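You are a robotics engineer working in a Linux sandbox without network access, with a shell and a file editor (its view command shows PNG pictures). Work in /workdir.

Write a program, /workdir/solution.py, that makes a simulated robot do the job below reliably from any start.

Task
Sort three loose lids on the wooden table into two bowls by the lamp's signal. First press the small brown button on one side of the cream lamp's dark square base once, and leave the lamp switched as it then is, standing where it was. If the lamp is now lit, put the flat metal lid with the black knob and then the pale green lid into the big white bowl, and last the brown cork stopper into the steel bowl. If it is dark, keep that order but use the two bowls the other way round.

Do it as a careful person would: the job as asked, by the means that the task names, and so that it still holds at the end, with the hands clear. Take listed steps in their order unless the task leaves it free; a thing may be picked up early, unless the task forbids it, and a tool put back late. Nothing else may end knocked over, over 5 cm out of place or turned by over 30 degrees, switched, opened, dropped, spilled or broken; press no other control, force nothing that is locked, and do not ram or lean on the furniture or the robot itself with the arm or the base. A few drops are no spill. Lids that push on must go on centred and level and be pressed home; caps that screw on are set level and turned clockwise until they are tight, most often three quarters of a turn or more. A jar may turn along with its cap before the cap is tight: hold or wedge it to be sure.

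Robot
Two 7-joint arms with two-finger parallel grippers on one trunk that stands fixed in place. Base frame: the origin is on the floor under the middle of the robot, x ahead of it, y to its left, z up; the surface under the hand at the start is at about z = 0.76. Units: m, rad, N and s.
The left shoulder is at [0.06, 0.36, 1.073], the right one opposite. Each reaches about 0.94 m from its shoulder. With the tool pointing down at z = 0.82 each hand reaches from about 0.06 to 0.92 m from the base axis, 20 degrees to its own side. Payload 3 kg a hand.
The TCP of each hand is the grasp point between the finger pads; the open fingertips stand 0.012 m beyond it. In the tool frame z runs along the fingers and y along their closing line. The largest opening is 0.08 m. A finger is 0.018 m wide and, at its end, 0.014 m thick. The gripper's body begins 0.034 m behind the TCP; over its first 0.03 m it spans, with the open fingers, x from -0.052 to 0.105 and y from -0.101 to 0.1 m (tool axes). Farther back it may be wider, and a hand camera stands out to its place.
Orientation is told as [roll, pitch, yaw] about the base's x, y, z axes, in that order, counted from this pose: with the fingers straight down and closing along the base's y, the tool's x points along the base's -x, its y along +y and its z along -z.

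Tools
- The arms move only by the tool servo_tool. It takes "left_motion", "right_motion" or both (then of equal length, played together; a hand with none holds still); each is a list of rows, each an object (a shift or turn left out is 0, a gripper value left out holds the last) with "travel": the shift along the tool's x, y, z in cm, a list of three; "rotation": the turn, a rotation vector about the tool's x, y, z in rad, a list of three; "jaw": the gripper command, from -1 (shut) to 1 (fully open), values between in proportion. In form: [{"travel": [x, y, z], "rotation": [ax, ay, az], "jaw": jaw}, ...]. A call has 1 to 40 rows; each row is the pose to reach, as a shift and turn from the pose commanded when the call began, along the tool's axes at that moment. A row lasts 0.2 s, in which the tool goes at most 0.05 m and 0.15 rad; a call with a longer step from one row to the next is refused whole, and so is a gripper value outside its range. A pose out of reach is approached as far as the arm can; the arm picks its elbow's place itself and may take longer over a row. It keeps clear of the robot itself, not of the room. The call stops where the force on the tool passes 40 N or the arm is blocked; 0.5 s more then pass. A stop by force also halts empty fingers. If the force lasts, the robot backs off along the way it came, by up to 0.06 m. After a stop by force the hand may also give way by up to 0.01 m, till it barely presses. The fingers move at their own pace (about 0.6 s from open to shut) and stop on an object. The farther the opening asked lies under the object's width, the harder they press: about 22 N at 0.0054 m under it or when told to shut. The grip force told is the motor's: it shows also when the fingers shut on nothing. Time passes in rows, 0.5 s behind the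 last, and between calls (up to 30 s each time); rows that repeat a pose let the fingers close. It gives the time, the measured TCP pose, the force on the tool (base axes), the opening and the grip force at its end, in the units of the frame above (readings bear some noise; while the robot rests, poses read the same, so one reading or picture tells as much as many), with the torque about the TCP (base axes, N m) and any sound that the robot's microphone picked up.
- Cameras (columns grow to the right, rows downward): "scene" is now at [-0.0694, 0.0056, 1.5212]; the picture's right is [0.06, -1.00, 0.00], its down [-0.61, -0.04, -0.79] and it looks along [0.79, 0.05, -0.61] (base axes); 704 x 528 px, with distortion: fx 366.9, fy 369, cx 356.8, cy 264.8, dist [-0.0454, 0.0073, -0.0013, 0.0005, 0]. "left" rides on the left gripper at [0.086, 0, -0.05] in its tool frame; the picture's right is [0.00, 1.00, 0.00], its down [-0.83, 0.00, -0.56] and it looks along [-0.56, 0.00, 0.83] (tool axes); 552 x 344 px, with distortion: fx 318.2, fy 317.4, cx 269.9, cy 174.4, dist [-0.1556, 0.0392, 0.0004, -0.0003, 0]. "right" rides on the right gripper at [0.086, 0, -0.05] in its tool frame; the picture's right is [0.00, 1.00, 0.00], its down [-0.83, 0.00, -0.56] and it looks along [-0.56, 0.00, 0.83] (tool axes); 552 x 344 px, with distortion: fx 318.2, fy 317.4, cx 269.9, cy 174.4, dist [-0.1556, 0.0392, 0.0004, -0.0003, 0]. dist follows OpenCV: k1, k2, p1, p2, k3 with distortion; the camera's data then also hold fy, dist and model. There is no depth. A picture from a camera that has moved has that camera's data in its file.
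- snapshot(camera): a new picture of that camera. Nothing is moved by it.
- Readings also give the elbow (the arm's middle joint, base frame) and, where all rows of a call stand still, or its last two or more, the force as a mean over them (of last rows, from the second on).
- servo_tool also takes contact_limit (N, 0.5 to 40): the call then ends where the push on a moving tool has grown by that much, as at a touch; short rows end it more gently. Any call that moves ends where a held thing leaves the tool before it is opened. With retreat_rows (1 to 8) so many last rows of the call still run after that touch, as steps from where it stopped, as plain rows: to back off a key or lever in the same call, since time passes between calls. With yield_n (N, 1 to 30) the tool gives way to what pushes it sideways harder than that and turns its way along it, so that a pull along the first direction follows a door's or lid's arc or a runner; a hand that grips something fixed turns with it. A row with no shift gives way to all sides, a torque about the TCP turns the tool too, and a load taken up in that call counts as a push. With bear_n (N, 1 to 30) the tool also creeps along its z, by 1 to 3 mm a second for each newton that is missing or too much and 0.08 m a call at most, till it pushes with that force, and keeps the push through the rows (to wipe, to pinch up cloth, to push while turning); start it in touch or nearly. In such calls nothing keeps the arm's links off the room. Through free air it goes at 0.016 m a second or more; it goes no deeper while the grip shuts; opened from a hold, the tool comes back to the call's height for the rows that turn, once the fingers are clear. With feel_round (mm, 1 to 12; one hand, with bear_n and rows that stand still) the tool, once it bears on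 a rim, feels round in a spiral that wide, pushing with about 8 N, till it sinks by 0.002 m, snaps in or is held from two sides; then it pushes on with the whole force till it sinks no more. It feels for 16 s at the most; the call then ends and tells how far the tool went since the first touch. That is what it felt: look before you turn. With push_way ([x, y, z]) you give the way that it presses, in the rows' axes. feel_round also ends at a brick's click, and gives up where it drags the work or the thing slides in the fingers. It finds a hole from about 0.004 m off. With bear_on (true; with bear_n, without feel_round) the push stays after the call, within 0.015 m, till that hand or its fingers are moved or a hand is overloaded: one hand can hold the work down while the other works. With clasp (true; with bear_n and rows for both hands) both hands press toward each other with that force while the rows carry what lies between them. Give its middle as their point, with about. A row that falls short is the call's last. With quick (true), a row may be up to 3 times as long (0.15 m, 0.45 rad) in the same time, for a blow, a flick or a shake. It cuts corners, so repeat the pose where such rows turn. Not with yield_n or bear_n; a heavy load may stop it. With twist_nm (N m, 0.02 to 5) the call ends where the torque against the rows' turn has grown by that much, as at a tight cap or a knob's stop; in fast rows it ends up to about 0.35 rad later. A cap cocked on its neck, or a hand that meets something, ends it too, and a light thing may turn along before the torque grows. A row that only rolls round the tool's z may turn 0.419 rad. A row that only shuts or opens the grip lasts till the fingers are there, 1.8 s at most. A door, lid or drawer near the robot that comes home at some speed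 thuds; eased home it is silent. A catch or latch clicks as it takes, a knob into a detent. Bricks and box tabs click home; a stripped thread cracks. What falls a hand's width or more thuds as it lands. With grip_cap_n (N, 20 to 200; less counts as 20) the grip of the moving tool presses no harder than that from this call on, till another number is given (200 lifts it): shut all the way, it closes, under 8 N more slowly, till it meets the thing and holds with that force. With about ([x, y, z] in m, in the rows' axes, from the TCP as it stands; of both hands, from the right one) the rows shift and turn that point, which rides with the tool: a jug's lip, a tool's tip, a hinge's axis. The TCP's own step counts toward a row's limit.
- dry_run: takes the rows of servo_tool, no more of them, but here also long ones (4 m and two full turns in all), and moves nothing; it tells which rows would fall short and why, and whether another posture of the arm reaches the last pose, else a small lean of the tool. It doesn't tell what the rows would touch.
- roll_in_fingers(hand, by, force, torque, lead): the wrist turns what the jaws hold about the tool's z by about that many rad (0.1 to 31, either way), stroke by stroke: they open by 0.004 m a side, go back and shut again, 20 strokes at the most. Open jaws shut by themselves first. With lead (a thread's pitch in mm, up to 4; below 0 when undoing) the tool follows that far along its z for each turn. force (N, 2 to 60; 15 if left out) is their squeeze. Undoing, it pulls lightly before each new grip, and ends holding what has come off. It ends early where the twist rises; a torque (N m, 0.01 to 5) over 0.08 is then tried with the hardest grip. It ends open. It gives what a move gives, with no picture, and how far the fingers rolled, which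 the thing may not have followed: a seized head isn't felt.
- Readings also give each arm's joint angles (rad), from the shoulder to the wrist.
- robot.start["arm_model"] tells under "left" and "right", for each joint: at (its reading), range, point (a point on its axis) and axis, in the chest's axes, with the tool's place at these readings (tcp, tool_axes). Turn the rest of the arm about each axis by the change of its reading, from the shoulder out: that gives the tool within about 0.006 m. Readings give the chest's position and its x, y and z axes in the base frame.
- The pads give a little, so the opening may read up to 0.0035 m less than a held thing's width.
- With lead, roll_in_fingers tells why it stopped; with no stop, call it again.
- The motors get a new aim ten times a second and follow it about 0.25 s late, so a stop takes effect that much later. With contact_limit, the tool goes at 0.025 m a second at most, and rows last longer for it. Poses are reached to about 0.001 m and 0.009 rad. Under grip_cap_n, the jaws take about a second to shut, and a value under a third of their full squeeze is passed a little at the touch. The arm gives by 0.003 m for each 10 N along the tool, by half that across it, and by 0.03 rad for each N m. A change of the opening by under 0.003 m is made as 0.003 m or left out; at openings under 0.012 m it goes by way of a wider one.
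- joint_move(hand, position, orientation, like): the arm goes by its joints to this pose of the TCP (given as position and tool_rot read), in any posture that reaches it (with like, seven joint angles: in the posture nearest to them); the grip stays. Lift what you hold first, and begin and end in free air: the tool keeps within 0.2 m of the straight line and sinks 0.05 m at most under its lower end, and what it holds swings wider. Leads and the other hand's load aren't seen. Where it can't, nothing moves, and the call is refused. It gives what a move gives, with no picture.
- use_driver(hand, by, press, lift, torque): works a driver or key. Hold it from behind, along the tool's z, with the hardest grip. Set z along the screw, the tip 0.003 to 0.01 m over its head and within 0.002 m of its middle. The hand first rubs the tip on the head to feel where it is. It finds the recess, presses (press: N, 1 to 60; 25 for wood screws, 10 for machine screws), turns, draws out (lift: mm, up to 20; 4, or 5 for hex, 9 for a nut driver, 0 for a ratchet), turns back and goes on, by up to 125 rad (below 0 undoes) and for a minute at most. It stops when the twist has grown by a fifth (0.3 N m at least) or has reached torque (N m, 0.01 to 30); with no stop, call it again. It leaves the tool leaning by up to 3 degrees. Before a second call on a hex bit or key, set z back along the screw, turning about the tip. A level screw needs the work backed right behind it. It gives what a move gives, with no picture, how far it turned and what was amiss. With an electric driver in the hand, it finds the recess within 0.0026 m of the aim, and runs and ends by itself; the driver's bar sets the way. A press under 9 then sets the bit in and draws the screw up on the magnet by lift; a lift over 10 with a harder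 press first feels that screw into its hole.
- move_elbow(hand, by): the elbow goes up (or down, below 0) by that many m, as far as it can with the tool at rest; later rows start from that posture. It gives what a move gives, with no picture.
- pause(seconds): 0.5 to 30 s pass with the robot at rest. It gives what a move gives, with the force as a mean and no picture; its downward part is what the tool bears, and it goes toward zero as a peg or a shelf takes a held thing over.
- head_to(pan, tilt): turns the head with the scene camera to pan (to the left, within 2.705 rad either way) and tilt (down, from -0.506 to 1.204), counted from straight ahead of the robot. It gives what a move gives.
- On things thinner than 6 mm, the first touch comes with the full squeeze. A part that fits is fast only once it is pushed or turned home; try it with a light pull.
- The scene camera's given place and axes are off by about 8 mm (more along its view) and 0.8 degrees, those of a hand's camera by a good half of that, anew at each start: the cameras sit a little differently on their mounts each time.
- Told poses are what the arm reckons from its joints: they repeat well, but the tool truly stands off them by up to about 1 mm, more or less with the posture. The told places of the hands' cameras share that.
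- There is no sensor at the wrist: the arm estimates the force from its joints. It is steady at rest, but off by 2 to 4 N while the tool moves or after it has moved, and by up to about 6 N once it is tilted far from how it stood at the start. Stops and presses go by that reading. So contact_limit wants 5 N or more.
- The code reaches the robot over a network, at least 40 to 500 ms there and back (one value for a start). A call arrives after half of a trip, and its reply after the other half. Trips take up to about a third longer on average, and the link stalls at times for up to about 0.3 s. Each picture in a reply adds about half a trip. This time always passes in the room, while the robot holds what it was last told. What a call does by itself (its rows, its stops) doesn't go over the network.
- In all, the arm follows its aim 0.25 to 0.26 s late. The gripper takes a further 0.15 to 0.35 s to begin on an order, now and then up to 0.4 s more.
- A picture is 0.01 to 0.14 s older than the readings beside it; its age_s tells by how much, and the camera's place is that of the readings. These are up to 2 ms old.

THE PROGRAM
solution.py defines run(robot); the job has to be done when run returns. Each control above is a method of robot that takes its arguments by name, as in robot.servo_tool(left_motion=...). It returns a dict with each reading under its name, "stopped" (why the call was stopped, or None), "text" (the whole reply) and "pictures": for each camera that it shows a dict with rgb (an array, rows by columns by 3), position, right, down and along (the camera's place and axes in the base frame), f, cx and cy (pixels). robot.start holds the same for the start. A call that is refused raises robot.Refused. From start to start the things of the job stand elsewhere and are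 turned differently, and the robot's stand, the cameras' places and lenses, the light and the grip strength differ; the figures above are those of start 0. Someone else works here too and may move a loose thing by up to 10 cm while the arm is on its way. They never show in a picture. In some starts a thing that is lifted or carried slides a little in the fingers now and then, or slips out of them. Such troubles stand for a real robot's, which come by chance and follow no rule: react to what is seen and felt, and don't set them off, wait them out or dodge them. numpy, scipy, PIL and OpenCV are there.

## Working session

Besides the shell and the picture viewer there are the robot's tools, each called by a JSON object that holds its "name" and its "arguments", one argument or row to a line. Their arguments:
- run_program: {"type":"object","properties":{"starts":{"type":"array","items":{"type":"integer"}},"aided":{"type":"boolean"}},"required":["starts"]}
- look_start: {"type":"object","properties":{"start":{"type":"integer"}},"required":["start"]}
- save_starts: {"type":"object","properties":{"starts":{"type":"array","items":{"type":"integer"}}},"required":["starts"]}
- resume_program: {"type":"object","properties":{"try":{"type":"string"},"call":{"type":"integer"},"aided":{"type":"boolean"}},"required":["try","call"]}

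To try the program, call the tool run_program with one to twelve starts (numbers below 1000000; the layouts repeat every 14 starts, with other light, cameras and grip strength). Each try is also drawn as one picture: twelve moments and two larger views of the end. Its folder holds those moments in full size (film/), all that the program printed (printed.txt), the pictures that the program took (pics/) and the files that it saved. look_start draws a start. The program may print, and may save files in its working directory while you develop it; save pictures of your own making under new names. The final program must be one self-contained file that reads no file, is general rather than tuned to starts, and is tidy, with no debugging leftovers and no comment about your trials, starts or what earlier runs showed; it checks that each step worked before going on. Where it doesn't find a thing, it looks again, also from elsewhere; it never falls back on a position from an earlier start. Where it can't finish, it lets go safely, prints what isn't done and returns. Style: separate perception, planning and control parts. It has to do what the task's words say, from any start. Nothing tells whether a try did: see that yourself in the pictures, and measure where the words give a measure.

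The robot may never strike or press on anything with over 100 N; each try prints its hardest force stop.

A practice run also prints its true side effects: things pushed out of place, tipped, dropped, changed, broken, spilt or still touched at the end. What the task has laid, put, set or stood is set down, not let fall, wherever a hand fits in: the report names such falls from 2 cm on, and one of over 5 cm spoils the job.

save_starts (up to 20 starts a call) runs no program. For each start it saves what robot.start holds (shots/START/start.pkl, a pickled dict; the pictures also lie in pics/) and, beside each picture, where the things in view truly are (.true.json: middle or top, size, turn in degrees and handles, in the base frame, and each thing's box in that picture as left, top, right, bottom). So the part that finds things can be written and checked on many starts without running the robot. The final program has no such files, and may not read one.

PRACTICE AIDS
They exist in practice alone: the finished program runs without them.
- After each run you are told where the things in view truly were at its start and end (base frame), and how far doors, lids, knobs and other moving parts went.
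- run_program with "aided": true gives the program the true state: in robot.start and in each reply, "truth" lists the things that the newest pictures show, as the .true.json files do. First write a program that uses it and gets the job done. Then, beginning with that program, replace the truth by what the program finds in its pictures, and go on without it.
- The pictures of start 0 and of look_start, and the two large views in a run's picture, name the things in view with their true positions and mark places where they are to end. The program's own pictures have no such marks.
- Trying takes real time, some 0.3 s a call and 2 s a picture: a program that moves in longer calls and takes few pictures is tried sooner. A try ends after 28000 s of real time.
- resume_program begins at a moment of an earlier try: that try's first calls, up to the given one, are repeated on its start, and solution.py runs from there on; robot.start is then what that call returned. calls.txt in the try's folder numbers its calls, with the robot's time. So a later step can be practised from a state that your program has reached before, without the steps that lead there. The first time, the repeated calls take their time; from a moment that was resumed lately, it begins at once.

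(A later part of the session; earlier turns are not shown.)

{"name": "run_program", "arguments": {
  "starts": [86,87,88,89,90,91,92,93,94,95,96,97]
}}

```text
start 86: the program ran to its end; ended at 247 s after 104 calls; force stops 0; side effects: none; picture: runs/025_start86/film.png
truly, at the start (base frame, m): night lamp button middle [0.642, 0.29, 0.782], slid to -0.0 (shut 0.0, open 0.002); phin lid middle [0.6, -0.104, 0.769], turned -172.0 degrees; noodle bowl middle [0.692, 0.1, 0.796], turned 90.0 degrees; teapot lid middle [0.72, -0.13, 0.777], turned 0.0 degrees; flask cork middle [0.591, -0.435, 0.785], turned 145.0 degrees; steel weighing bowl middle [0.87, -0.25, 0.786], turned 3.0 degrees; rechargeable night lamp middle [0.72, 0.33, 0.887], turned -90.0 degrees; stone mortar middle [0.9, 0.3, 0.8], turned 0.0 degrees; stone pestle middle [0.89, 0.192, 0.778], turned 4.0 degrees; lime half middle [0.857, -0.123, 0.774], turned -11.0 degrees; juice glass middle [0.86, 0.03, 0.81], turned 11.0 degrees; lime half middle [0.857, -0.077, 0.774], turned -9.0 degrees; lime saucer middle [0.87, -0.1, 0.768], turned -10.0 degrees
truly, at the end (base frame, m): night lamp button middle [0.643, 0.29, 0.782], slid to -0.0 (shut 0.0, open 0.002); phin lid middle [0.692, 0.102, 0.773], turned -163.0 degrees; noodle bowl middle [0.692, 0.1, 0.796], turned 90.0 degrees; teapot lid middle [0.691, 0.1, 0.799], turned -61.0 degrees; flask cork middle [0.871, -0.251, 0.789], turned 172.0 degrees; steel weighing bowl middle [0.87, -0.25, 0.786], turned 3.0 degrees
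truly, parts that move: night lamp button slides from 0 (shut) to 2 (open) mm: -0 at the start, -0 to -0 on the way, -0 at the end; citrus press lever turns from 0 (shut) to 80 (open) degrees: 0 at the start, 0 to 0 on the way, 0 at the end; sealer arm turns from 0 (shut) to 20 (open) degrees: -0 at the start, -0 to -0 on the way, -0 at the end; sealer time dial turns from 0 (shut) to 180 (open) degrees: 0 at the start, 0 to 0 on the way, 0 at the end
The lamp is now lit.
The metal lid is in the white bowl.
Moving the green lid: it is no longer where it was.
The green lid is in the white bowl.
The cork stopper is in the steel bowl.
The job is done.

start 87: the program ran to its end; ended at 250 s after 95 calls; force stops 0; side effects: none; picture: runs/025_start87/film.png
truly, at the start (base frame, m): night lamp button middle [0.642, 0.24, 0.782], slid to -0.0 (shut 0.0, open 0.002); phin lid middle [0.613, -0.098, 0.769], turned 37.0 degrees; noodle bowl middle [0.697, 0.065, 0.796], turned 85.0 degrees; teapot lid middle [0.72, -0.18, 0.777], turned 0.0 degrees; flask cork middle [0.717, -0.513, 0.785], turned -57.0 degrees; steel weighing bowl middle [0.87, -0.3, 0.786], turned 3.0 degrees
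truly, at the end (base frame, m): phin lid middle [0.698, 0.064, 0.773], turned 8.0 degrees; noodle bowl middle [0.697, 0.065, 0.796], turned 85.0 degrees; teapot lid middle [0.698, 0.067, 0.799], turned 30.0 degrees; flask cork middle [0.87, -0.301, 0.789], turned -40.0 degrees; steel weighing bowl middle [0.87, -0.3, 0.786], turned 3.0 degrees
truly, parts that move: night lamp button slides from 0 (shut) to 2 (open) mm: -0 at the start, -0 to -0 on the way, -0 at the end; citrus press lever turns from 0 (shut) to 80 (open) degrees: 0 at the start, 0 to 0 on the way, 0 at the end; sealer arm turns from 0 (shut) to 20 (open) degrees: -0 at the start, -0 to -0 on the way, -0 at the end; packing scale tare button slides from 0 (shut) to 2 (open) mm: -0 at the start, -0 to -0 on the way, -0 at the end; calculator clear key slides from 0 (shut) to 2 (open) mm: -0 at the start, -0 to -0 on the way, -0 at the end; calculator one key slides from 0 (shut) to 2 (open) mm: -0 at the start, -0 to -0 on the way, -0 at the end; sealer time dial turns from 0 (shut) to 180 (open) degrees: 0 at the start, 0 to 0 on the way, 0 at the end; calculator four key slides from 0 (shut) to 2 (open) mm: -0 at the start, -0 to -0 on the way, -0 at the end
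The lamp is now lit.
The metal lid is in the white bowl.
The green lid is in the white bowl.
The cork stopper is in the steel bowl.
The job is done.

start 88: the program ran to its end; ended at 233 s after 102 calls; force stops 0; side effects: none; picture: runs/025_start88/film.png
truly, at the start (base frame, m): night lamp button middle [0.642, 0.24, 0.782], slid to -0.0 (shut 0.0, open 0.002); phin lid middle [0.574, -0.143, 0.769], turned -171.0 degrees; noodle bowl middle [0.617, 0.026, 0.796], turned 110.0 degrees; teapot lid middle [0.679, -0.213, 0.777], turned -5.0 degrees; flask cork middle [0.751, -0.485, 0.785], turned -56.0 degrees; steel weighing bowl middle [0.87, -0.3, 0.786], turned 3.0 degrees; rechargeable night lamp middle [0.72, 0.28, 0.887], turned -90.0 degrees
truly, at the end (base frame, m): night lamp button middle [0.645, 0.24, 0.782], slid to -0.0 (shut 0.0, open 0.002); phin lid middle [0.619, 0.023, 0.773], turned 141.0 degrees; noodle bowl middle [0.617, 0.026, 0.796], turned 110.0 degrees; teapot lid middle [0.62, 0.022, 0.799], turned 26.0 degrees; flask cork middle [0.871, -0.3, 0.789], turned -42.0 degrees; steel weighing bowl middle [0.87, -0.3, 0.786], turned 3.0 degrees
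truly, parts that move: night lamp button slides from 0 (shut) to 2 (open) mm: -0 at the start, -0 to -0 on the way, -0 at the end; citrus press lever turns from 0 (shut) to 80 (open) degrees: 0 at the start, 0 to 0 on the way, 0 at the end; sealer arm turns from 0 (shut) to 20 (open) degrees: -0 at the start, -0 to -0 on the way, -0 at the end; packing scale tare button slides from 0 (shut) to 2 (open) mm: -0 at the start, -0 to -0 on the way, -0 at the end; calculator clear key slides from 0 (shut) to 2 (open) mm: -0 at the start, -0 to -0 on the way, -0 at the end; sealer time dial turns from 0 (shut) to 180 (open) degrees: 0 at the start, 0 to 0 on the way, 0 at the end
The lamp is now lit.
The metal lid is in the white bowl.
Moving the green lid: it is no longer where it was.
The green lid is in the white bowl.
The cork stopper is in the steel bowl.
The job is done.

start 89: the program ran to its end; ended at 222 s after 102 calls; force stops 0; side effects: none; picture: runs/025_start89/film.png
truly, at the start (base frame, m): night lamp button middle [0.642, 0.19, 0.782], slid to -0.0 (shut 0.0, open 0.002); phin lid middle [0.568, -0.096, 0.769], turned -81.0 degrees; noodle bowl middle [0.72, 0.02, 0.796], turned 0.0 degrees; teapot lid middle [0.699, -0.234, 0.777], turned -82.0 degrees; flask cork middle [0.815, -0.471, 0.785], turned -105.0 degrees; steel weighing bowl middle [0.87, -0.35, 0.786], turned 3.0 degrees; rechargeable night lamp middle [0.72, 0.23, 0.887], turned -90.0 degrees
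truly, at the end (base frame, m): phin lid middle [0.721, 0.02, 0.773], turned -54.0 degrees; noodle bowl middle [0.72, 0.02, 0.796], turned 0.0 degrees; teapot lid middle [0.721, 0.019, 0.799], turned -36.0 degrees; flask cork middle [0.871, -0.349, 0.789], turned -120.0 degrees; steel weighing bowl middle [0.87, -0.35, 0.786], turned 3.0 degrees
truly, parts that move: night lamp button slides from 0 (shut) to 2 (open) mm: -0 at the start, -0 to -0 on the way, -0 at the end; citrus press lever turns from 0 (shut) to 80 (open) degrees: 0 at the start, 0 to 0 on the way, 0 at the end; sealer arm turns from 0 (shut) to 20 (open) degrees: -0 at the start, -0 to -0 on the way, -0 at the end; packing scale tare button slides from 0 (shut) to 2 (open) mm: -0 at the start, -0 to -0 on the way, -0 at the end; sealer time dial turns from 0 (shut) to 180 (open) degrees: 0 at the start, 0 to 0 on the way, 0 at the end
The lamp is now lit.
The metal lid is in the white bowl.
Moving the green lid: it is no longer where it was.
The green lid is in the white bowl.
The cork stopper is in the steel bowl.
The job is done.

start 90: the program ran to its end; ended at 218 s after 94 calls; force stops 0; side effects: none; picture: runs/025_start90/film.png
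truly, at the start (base frame, m): night lamp button middle [0.642, 0.19, 0.782], slid to -0.0 (shut 0.0, open 0.002); phin lid middle [0.687, -0.122, 0.769], turned 85.0 degrees; noodle bowl middle [0.72, 0.02, 0.796], turned 0.0 degrees; teapot lid middle [0.73, -0.338, 0.777], turned 88.0 degrees; flask cork middle [0.711, -0.584, 0.785], turned -70.0 degrees; steel weighing bowl middle [0.81, -0.453, 0.786], turned 179.0 degrees; rechargeable night lamp middle [0.72, 0.23, 0.887], turned -90.0 degrees
truly, at the end (base frame, m): phin lid middle [0.721, 0.019, 0.773], turned 118.0 degrees; noodle bowl middle [0.72, 0.02, 0.796], turned 0.0 degrees; teapot lid middle [0.72, 0.02, 0.799], turned 115.0 degrees; flask cork middle [0.809, -0.453, 0.789], turned -70.0 degrees; steel weighing bowl middle [0.81, -0.453, 0.786], turned 179.0 degrees
truly, parts that move: night lamp button slides from 0 (shut) to 2 (open) mm: -0 at the start, -0 to -0 on the way, -0 at the end; citrus press lever turns from 0 (shut) to 80 (open) degrees: 0 at the start, 0 to 0 on the way, 0 at the end; sealer arm turns from 0 (shut) to 20 (open) degrees: -0 at the start, -0 to -0 on the way, -0 at the end; calculator clear key slides from 0 (shut) to 2 (open) mm: -0 at the start, -0 to -0 on the way, -0 at the end; packing scale tare button slides from 0 (shut) to 2 (open) mm: -0 at the start, -0 to -0 on the way, -0 at the end; calculator one key slides from 0 (shut) to 2 (open) mm: -0 at the start, -0 to -0 on the way, -0 at the end; calculator four key slides from 0 (shut) to 2 (open) mm: -0 at the start, -0 to -0 on the way, -0 at the end; calculator zero key slides from 0 (shut) to 2 (open) mm: -0 at the start, -0 to -0 on the way, -0 at the end
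The lamp is now lit.
The metal lid is in the white bowl.
The green lid is in the white bowl.
The cork stopper is in the steel bowl.
The job is done.

start 91: the program ran to its end; ended at 225 s after 94 calls; force stops 0; side effects: none; picture: runs/025_start91/film.png
truly, at the start (base frame, m): night lamp button middle [0.642, 0.24, 0.782], slid to -0.0 (shut 0.0, open 0.002); phin lid middle [0.65, -0.078, 0.769], turned -113.0 degrees; noodle bowl middle [0.72, 0.07, 0.796], turned 0.0 degrees; teapot lid middle [0.708, -0.196, 0.777], turned -113.0 degrees; flask cork middle [0.743, -0.33, 0.785], turned -5.0 degrees; steel weighing bowl middle [0.87, -0.3, 0.786], turned 3.0 degrees; rechargeable night lamp middle [0.72, 0.28, 0.887], turned -90.0 degrees; juice glass middle [0.86, -0.02, 0.81], turned 11.0 degrees; stone pestle middle [0.89, 0.142, 0.778], turned 4.0 degrees; stone mortar middle [0.9, 0.25, 0.8], turned 0.0 degrees
truly, at the end (base frame, m): phin lid middle [0.72, 0.072, 0.773], turned -114.0 degrees; noodle bowl middle [0.72, 0.07, 0.796], turned 0.0 degrees; teapot lid middle [0.72, 0.07, 0.799], turned -46.0 degrees; flask cork middle [0.871, -0.299, 0.789], turned -3.0 degrees; steel weighing bowl middle [0.87, -0.3, 0.786], turned 3.0 degrees
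truly, parts that move: night lamp button slides from 0 (shut) to 2 (open) mm: -0 at the start, -0 to -0 on the way, -0 at the end; citrus press lever turns from 0 (shut) to 80 (open) degrees: 0 at the start, 0 to 0 on the way, 0 at the end; sealer arm turns from 0 (shut) to 20 (open) degrees: -0 at the start, -0 to -0 on the way, -0 at the end; sealer time dial turns from 0 (shut) to 180 (open) degrees: 0 at the start, 0 to 0 on the way, 0 at the end
The lamp is now lit.
The metal lid is in the white bowl.
The green lid is in the white bowl.
The cork stopper is in the steel bowl.
The job is done.

start 92: the program ran to its end; ended at 244 s after 102 calls; force stops 0; side effects: none; picture: runs/025_start92/film.png
truly, at the start (base frame, m): night lamp button middle [0.642, 0.24, 0.782], slid to -0.0 (shut 0.0, open 0.002); phin lid middle [0.582, -0.103, 0.769], turned 67.0 degrees; noodle bowl middle [0.72, 0.07, 0.796], turned 0.0 degrees; teapot lid middle [0.719, -0.149, 0.777], turned -20.0 degrees; flask cork middle [0.745, -0.477, 0.785], turned -135.0 degrees; steel weighing bowl middle [0.87, -0.3, 0.786], turned 3.0 degrees; rechargeable night lamp middle [0.72, 0.28, 0.887], turned -90.0 degrees
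truly, at the end (base frame, m): phin lid middle [0.721, 0.072, 0.773], turned 161.0 degrees; noodle bowl middle [0.72, 0.07, 0.796], turned 0.0 degrees; teapot lid middle [0.72, 0.07, 0.799], turned 8.0 degrees; flask cork middle [0.87, -0.301, 0.789], turned -108.0 degrees; steel weighing bowl middle [0.87, -0.3, 0.786], turned 3.0 degrees
truly, parts that move: night lamp button slides from 0 (shut) to 2 (open) mm: -0 at the start, -0 to -0 on the way, -0 at the end; citrus press lever turns from 0 (shut) to 80 (open) degrees: 0 at the start, 0 to 0 on the way, 0 at the end; sealer arm turns from 0 (shut) to 20 (open) degrees: -0 at the start, -0 to -0 on the way, -0 at the end; packing scale tare button slides from 0 (shut) to 2 (open) mm: -0 at the start, -0 to -0 on the way, -0 at the end; calculator clear key slides from 0 (shut) to 2 (open) mm: -0 at the start, -0 to -0 on the way, -0 at the end; sealer time dial turns from 0 (shut) to 180 (open) degrees: 0 at the start, 0 to 0 on the way, 0 at the end
The lamp is now lit.
Moving the metal lid: it is no longer where it was.
The metal lid is in the white bowl.
The green lid is in the white bowl.
The cork stopper is in the steel bowl.
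The job is done.

start 93: the program ran to its end; ended at 275 s after 112 calls; force stops 0; side effects: none; picture: runs/025_start93/film.png
truly, at the start (base frame, m): night lamp button middle [0.642, 0.19, 0.782], slid to -0.0 (shut 0.0, open 0.002); phin lid middle [0.556, -0.098, 0.769], turned -94.0 degrees; noodle bowl middle [0.72, 0.02, 0.796], turned 0.0 degrees; teapot lid middle [0.68, -0.243, 0.777], turned 3.0 degrees; flask cork middle [0.63, -0.44, 0.785], turned 92.0 degrees; steel weighing bowl middle [0.87, -0.35, 0.786], turned 3.0 degrees; rechargeable night lamp middle [0.72, 0.23, 0.887], turned -90.0 degrees; stone mortar middle [0.9, 0.2, 0.8], turned 0.0 degrees; stone pestle middle [0.89, 0.092, 0.778], turned 4.0 degrees; juice glass middle [0.86, -0.07, 0.81], turned 11.0 degrees; phin coffee filter middle [0.87, 0.4, 0.792], turned -14.0 degrees
truly, at the end (base frame, m): phin lid middle [0.72, 0.02, 0.773], turned -92.0 degrees; noodle bowl middle [0.72, 0.02, 0.796], turned 0.0 degrees; teapot lid middle [0.72, 0.019, 0.799], turned 23.0 degrees; flask cork middle [0.87, -0.35, 0.789], turned 64.0 degrees; steel weighing bowl middle [0.87, -0.35, 0.786], turned 3.0 degrees
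truly, parts that move: night lamp button slides from 0 (shut) to 2 (open) mm: -0 at the start, -0 to -0 on the way, -0 at the end; citrus press lever turns from 0 (shut) to 80 (open) degrees: 0 at the start, 0 to 0 on the way, 0 at the end; sealer arm turns from 0 (shut) to 20 (open) degrees: -0 at the start, -0 to -0 on the way, -0 at the end; sealer time dial turns from 0 (shut) to 180 (open) degrees: 0 at the start, 0 to 0 on the way, 0 at the end
The lamp is now lit.
The metal lid is in the white bowl.
The green lid is in the white bowl.
The cork stopper is in the steel bowl.
The job is done.

start 94: the program ran to its end; ended at 226 s after 94 calls; force stops 0; side effects: none; picture: runs/025_start94/film.png
truly, at the start (base frame, m): night lamp button middle [0.642, 0.29, 0.782], slid to -0.0 (shut 0.0, open 0.002); phin lid middle [0.581, -0.022, 0.769], turned -4.0 degrees; noodle bowl middle [0.72, 0.12, 0.796], turned 0.0 degrees; teapot lid middle [0.679, -0.143, 0.777], turned -154.0 degrees; flask cork middle [0.618, -0.248, 0.785], turned 96.0 degrees; steel weighing bowl middle [0.87, -0.25, 0.786], turned 3.0 degrees; rechargeable night lamp middle [0.72, 0.33, 0.887], turned -90.0 degrees; stone pestle middle [0.89, 0.192, 0.778], turned 4.0 degrees; stone mortar middle [0.9, 0.3, 0.8], turned 0.0 degrees; lime half middle [0.857, -0.123, 0.774], turned -11.0 degrees; juice glass middle [0.86, 0.03, 0.81], turned 11.0 degrees; lime half middle [0.857, -0.077, 0.774], turned -9.0 degrees; lime saucer middle [0.87, -0.1, 0.768], turned -10.0 degrees; lime half middle [0.896, -0.1, 0.774], turned 10.0 degrees
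truly, at the end (base frame, m): phin lid middle [0.72, 0.121, 0.773], turned 48.0 degrees; noodle bowl middle [0.72, 0.12, 0.796], turned 0.0 degrees; teapot lid middle [0.722, 0.12, 0.799], turned -137.0 degrees; flask cork middle [0.87, -0.25, 0.789], turned 105.0 degrees; steel weighing bowl middle [0.87, -0.25, 0.786], turned 3.0 degrees
truly, parts that move: night lamp button slides from 0 (shut) to 2 (open) mm: -0 at the start, -0 to -0 on the way, -0 at the end; citrus press lever turns from 0 (shut) to 80 (open) degrees: 0 at the start, 0 to 0 on the way, 0 at the end; sealer arm turns from 0 (shut) to 20 (open) degrees: -0 at the start, -0 to -0 on the way, -0 at the end; ice shaver crank turns from 0 (shut) to 360 (open) degrees: -0 at the start, -0 to -0 on the way, -0 at the end
The lamp is now lit.
The metal lid is in the white bowl.
The green lid is in the white bowl.
The cork stopper is in the steel bowl.
The job is done.

start 95: the program ran to its end; ended at 242 s after 95 calls; force stops 0; side effects: none; picture: runs/025_start95/film.png
truly, at the start (base frame, m): night lamp button middle [0.642, 0.24, 0.782], slid to -0.0 (shut 0.0, open 0.002); phin lid middle [0.591, -0.146, 0.769], turned 148.0 degrees; noodle bowl middle [0.627, 0.033, 0.796], turned 87.0 degrees; teapot lid middle [0.702, -0.197, 0.777], turned -110.0 degrees; flask cork middle [0.75, -0.502, 0.785], turned -58.0 degrees; steel weighing bowl middle [0.87, -0.3, 0.786], turned 3.0 degrees
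truly, at the end (base frame, m): phin lid middle [0.626, 0.031, 0.773], turned 77.0 degrees; noodle bowl middle [0.627, 0.033, 0.796], turned 87.0 degrees; teapot lid middle [0.628, 0.046, 0.796], turned -104.0 degrees; flask cork middle [0.871, -0.3, 0.789], turned -42.0 degrees; steel weighing bowl middle [0.87, -0.3, 0.786], turned 3.0 degrees
truly, parts that move: night lamp button slides from 0 (shut) to 2 (open) mm: -0 at the start, -0 to -0 on the way, -0 at the end; citrus press lever turns from 0 (shut) to 80 (open) degrees: 0 at the start, 0 to 0 on the way, 0 at the end; sealer arm turns from 0 (shut) to 20 (open) degrees: -0 at the start, -0 to -0 on the way, -0 at the end; packing scale tare button slides from 0 (shut) to 2 (open) mm: -0 at the start, -0 to -0 on the way, -0 at the end; calculator clear key slides from 0 (shut) to 2 (open) mm: -0 at the start, -0 to -0 on the way, -0 at the end; calculator one key slides from 0 (shut) to 2 (open) mm: -0 at the start, -0 to -0 on the way, -0 at the end; ice shaver crank turns from 0 (shut) to 360 (open) degrees: -0 at the start, -0 to -0 on the way, -0 at the end
The lamp is now lit.
The metal lid is in the white bowl.
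The green lid is in the white bowl.
The cork stopper is in the steel bowl.
The job is done.

start 96: the program ran to its end; ended at 238 s after 95 calls; force stops 0; side effects: none; picture: runs/025_start96/film.png
truly, at the start (base frame, m): night lamp button middle [0.642, 0.24, 0.782], slid to -0.0 (shut 0.0, open 0.002); phin lid middle [0.572, -0.16, 0.769], turned -86.0 degrees; noodle bowl middle [0.72, 0.07, 0.796], turned 0.0 degrees; teapot lid middle [0.71, -0.205, 0.777], turned -95.0 degrees; flask cork middle [0.655, -0.314, 0.785], turned -77.0 degrees; steel weighing bowl middle [0.793, -0.357, 0.786], turned 6.0 degrees; rechargeable night lamp middle [0.72, 0.28, 0.887], turned -90.0 degrees; juice glass middle [0.86, -0.02, 0.81], turned 11.0 degrees; stone pestle middle [0.89, 0.142, 0.778], turned 4.0 degrees; stone mortar middle [0.9, 0.25, 0.8], turned 0.0 degrees
truly, at the end (base frame, m): phin lid middle [0.722, 0.073, 0.773], turned -86.0 degrees; noodle bowl middle [0.72, 0.07, 0.796], turned 0.0 degrees; teapot lid middle [0.722, 0.071, 0.799], turned -75.0 degrees; flask cork middle [0.794, -0.357, 0.789], turned -81.0 degrees; steel weighing bowl middle [0.793, -0.357, 0.786], turned 5.0 degrees
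truly, parts that move: night lamp button slides from 0 (shut) to 2 (open) mm: -0 at the start, -0 to -0 on the way, -0 at the end; citrus press lever turns from 0 (shut) to 80 (open) degrees: 0 at the start, 0 to 0 on the way, 0 at the end; sealer arm turns from 0 (shut) to 20 (open) degrees: -0 at the start, -0 to -0 on the way, -0 at the end
The lamp is now lit.
The metal lid is in the white bowl.
The green lid is in the white bowl.
The cork stopper is in the steel bowl.
The job is done.

start 97: the program ran to its end; ended at 255 s after 112 calls; force stops 0; side effects: none; picture: runs/025_start97/film.png
truly, at the start (base frame, m): night lamp button middle [0.692, 0.24, 0.782], slid to -0.0 (shut 0.0, open 0.002); phin lid middle [0.611, -0.13, 0.769], turned -13.0 degrees; noodle bowl middle [0.77, 0.07, 0.796], turned 0.0 degrees; teapot lid middle [0.688, -0.234, 0.777], turned -84.0 degrees; flask cork middle [0.886, -0.452, 0.785], turned -106.0 degrees; steel weighing bowl middle [0.92, -0.3, 0.786], turned 3.0 degrees; rechargeable night lamp middle [0.77, 0.28, 0.887], turned -90.0 degrees
truly, at the end (base frame, m): phin lid middle [0.772, 0.07, 0.773], turned 90.0 degrees; noodle bowl middle [0.77, 0.07, 0.796], turned 0.0 degrees; teapot lid middle [0.772, 0.07, 0.799], turned -38.0 degrees; flask cork middle [0.919, -0.299, 0.789], turned -132.0 degrees; steel weighing bowl middle [0.92, -0.3, 0.786], turned 3.0 degrees
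truly, parts that move: night lamp button slides from 0 (shut) to 2 (open) mm: -0 at the start, -0 to -0 on the way, -0 at the end; citrus press lever turns from 0 (shut) to 80 (open) degrees: 0 at the start, 0 to 0 on the way, 0 at the end; sealer arm turns from 0 (shut) to 20 (open) degrees: -0 at the start, -0 to -0 on the way, -0 at the end; packing scale tare button slides from 0 (shut) to 2 (open) mm: -0 at the start, -0 to -0 on the way, -0 at the end; ice shaver crank turns from 0 (shut) to 360 (open) degrees: -0 at the start, -0 to -0 on the way, -0 at the end
The lamp is now lit.
The metal lid is in the white bowl.
Moving the green lid: the right arm was stopped: stopped in row 6 (right hand): the held thing left the tool; the commanded pose is now the measured one.
The green lid is in the white bowl.
The cork stopper is in the steel bowl.
The job is done.
```

```bash
cd /workdir && ls runs | tail -15 && ls runs/025_start97 && wc -l solution.py && md5sum solution.py && cat runs/025_start93/printed.txt | tail -20
```

```text
024_start83
024_start84
024_start85
025_start86
025_start87
025_start88
025_start89
025_start90
025_start91
025_start92
025_start93
025_start94
025_start95
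025_start96
025_start97
calls.txt
film
film.png
pics
printed.txt
solution.py
1563 solution.py
1be33f2c9fa2b74975d42ac83de1b26c  solution.py
The lamp is now lit.
The metal lid is in the white bowl.
The green lid is in the white bowl.
The cork stopper is in the steel bowl.
The job is done.
```

```bash
cd /workdir && cut -c1-170 runs/025_start93/calls.txt | head -130
```

```text
1 3.8 s servo_tool
2 8.4 s servo_tool
3 8.8 s snapshot
4 9.8 s snapshot
5 12.0 s head_to
6 12.3 s snapshot
7 16.6 s servo_tool
8 17.0 s snapshot
9 20.4 s servo_tool
10 20.8 s snapshot
11 24.2 s servo_tool
12 24.6 s snapshot
13 29.8 s servo_tool
14 34.3 s servo_tool
15 34.6 s snapshot
16 48.5 s servo_tool
17 48.9 s snapshot
18 52.4 s servo_tool
19 52.7 s snapshot
20 57.9 s servo_tool
21 63.0 s servo_tool
22 63.4 s snapshot
23 66.8 s servo_tool
24 67.2 s snapshot
25 72.1 s servo_tool
26 72.5 s snapshot
27 75.9 s servo_tool
28 76.3 s snapshot
29 79.7 s servo_tool
30 84.2 s servo_tool
31 84.5 s snapshot
32 87.9 s servo_tool
33 88.3 s snapshot
34 92.5 s servo_tool
35 92.8 s snapshot
36 97.4 s servo_tool
37 97.8 s snapshot
38 101.2 s servo_tool
39 101.6 s snapshot
40 105.4 s servo_tool
41 108.7 s servo_tool
42 111.3 s servo_tool
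43 113.4 s servo_tool
44 118.2 s servo_tool
45 119.6 s head_to
46 120.0 s snapshot
47 125.8 s servo_tool
48 126.1 s snapshot
49 129.2 s servo_tool
50 129.6 s snapshot
51 140.1 s servo_tool
52 144.9 s servo_tool
53 147.4 s servo_tool
54 147.7 s snapshot
55 149.9 s servo_tool
56 150.2 s snapshot
57 151.8 s servo_tool
58 153.8 s servo_tool
59 155.5 s servo_tool
60 159.5 s servo_tool
61 159.8 s snapshot
62 161.9 s servo_tool
63 165.9 s servo_tool
64 168.8 s servo_tool
65 170.4 s servo_tool
66 172.3 s servo_tool
67 174.7 s servo_tool
68 177.2 s servo_tool
69 177.6 s snapshot
70 181.5 s servo_tool
71 181.9 s snapshot
72 188.0 s servo_tool
73 190.2 s servo_tool
74 190.6 s snapshot
75 192.7 s servo_tool
76 193.1 s snapshot
77 194.8 s servo_tool
78 196.9 s servo_tool
79 198.6 s servo_tool
80 202.9 s servo_tool
81 203.3 s snapshot
82 205.3 s servo_tool
83 209.3 s servo_tool
84 212.2 s servo_tool
85 213.9 s servo_tool
86 215.7 s servo_tool
87 218.2 s servo_tool
88 220.6 s servo_tool
89 221.0 s snapshot
90 226.7 s servo_tool
91 227.0 s snapshot
92 229.9 s servo_tool
93 230.3 s snapshot
94 235.0 s servo_tool
95 237.3 s servo_tool
96 237.6 s snapshot
97 239.8 s servo_tool
98 240.2 s snapshot
99 242.0 s servo_tool
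100 243.8 s servo_tool
101 245.7 s servo_tool
102 250.0 s servo_tool
103 250.4 s snapshot
104 252.4 s servo_tool
105 256.2 s servo_tool
106 258.9 s servo_tool
107 260.5 s servo_tool
108 262.4 s servo_tool
109 264.8 s servo_tool
110 267.9 s servo_tool
111 268.2 s snapshot
112 274.5 s servo_tool
```

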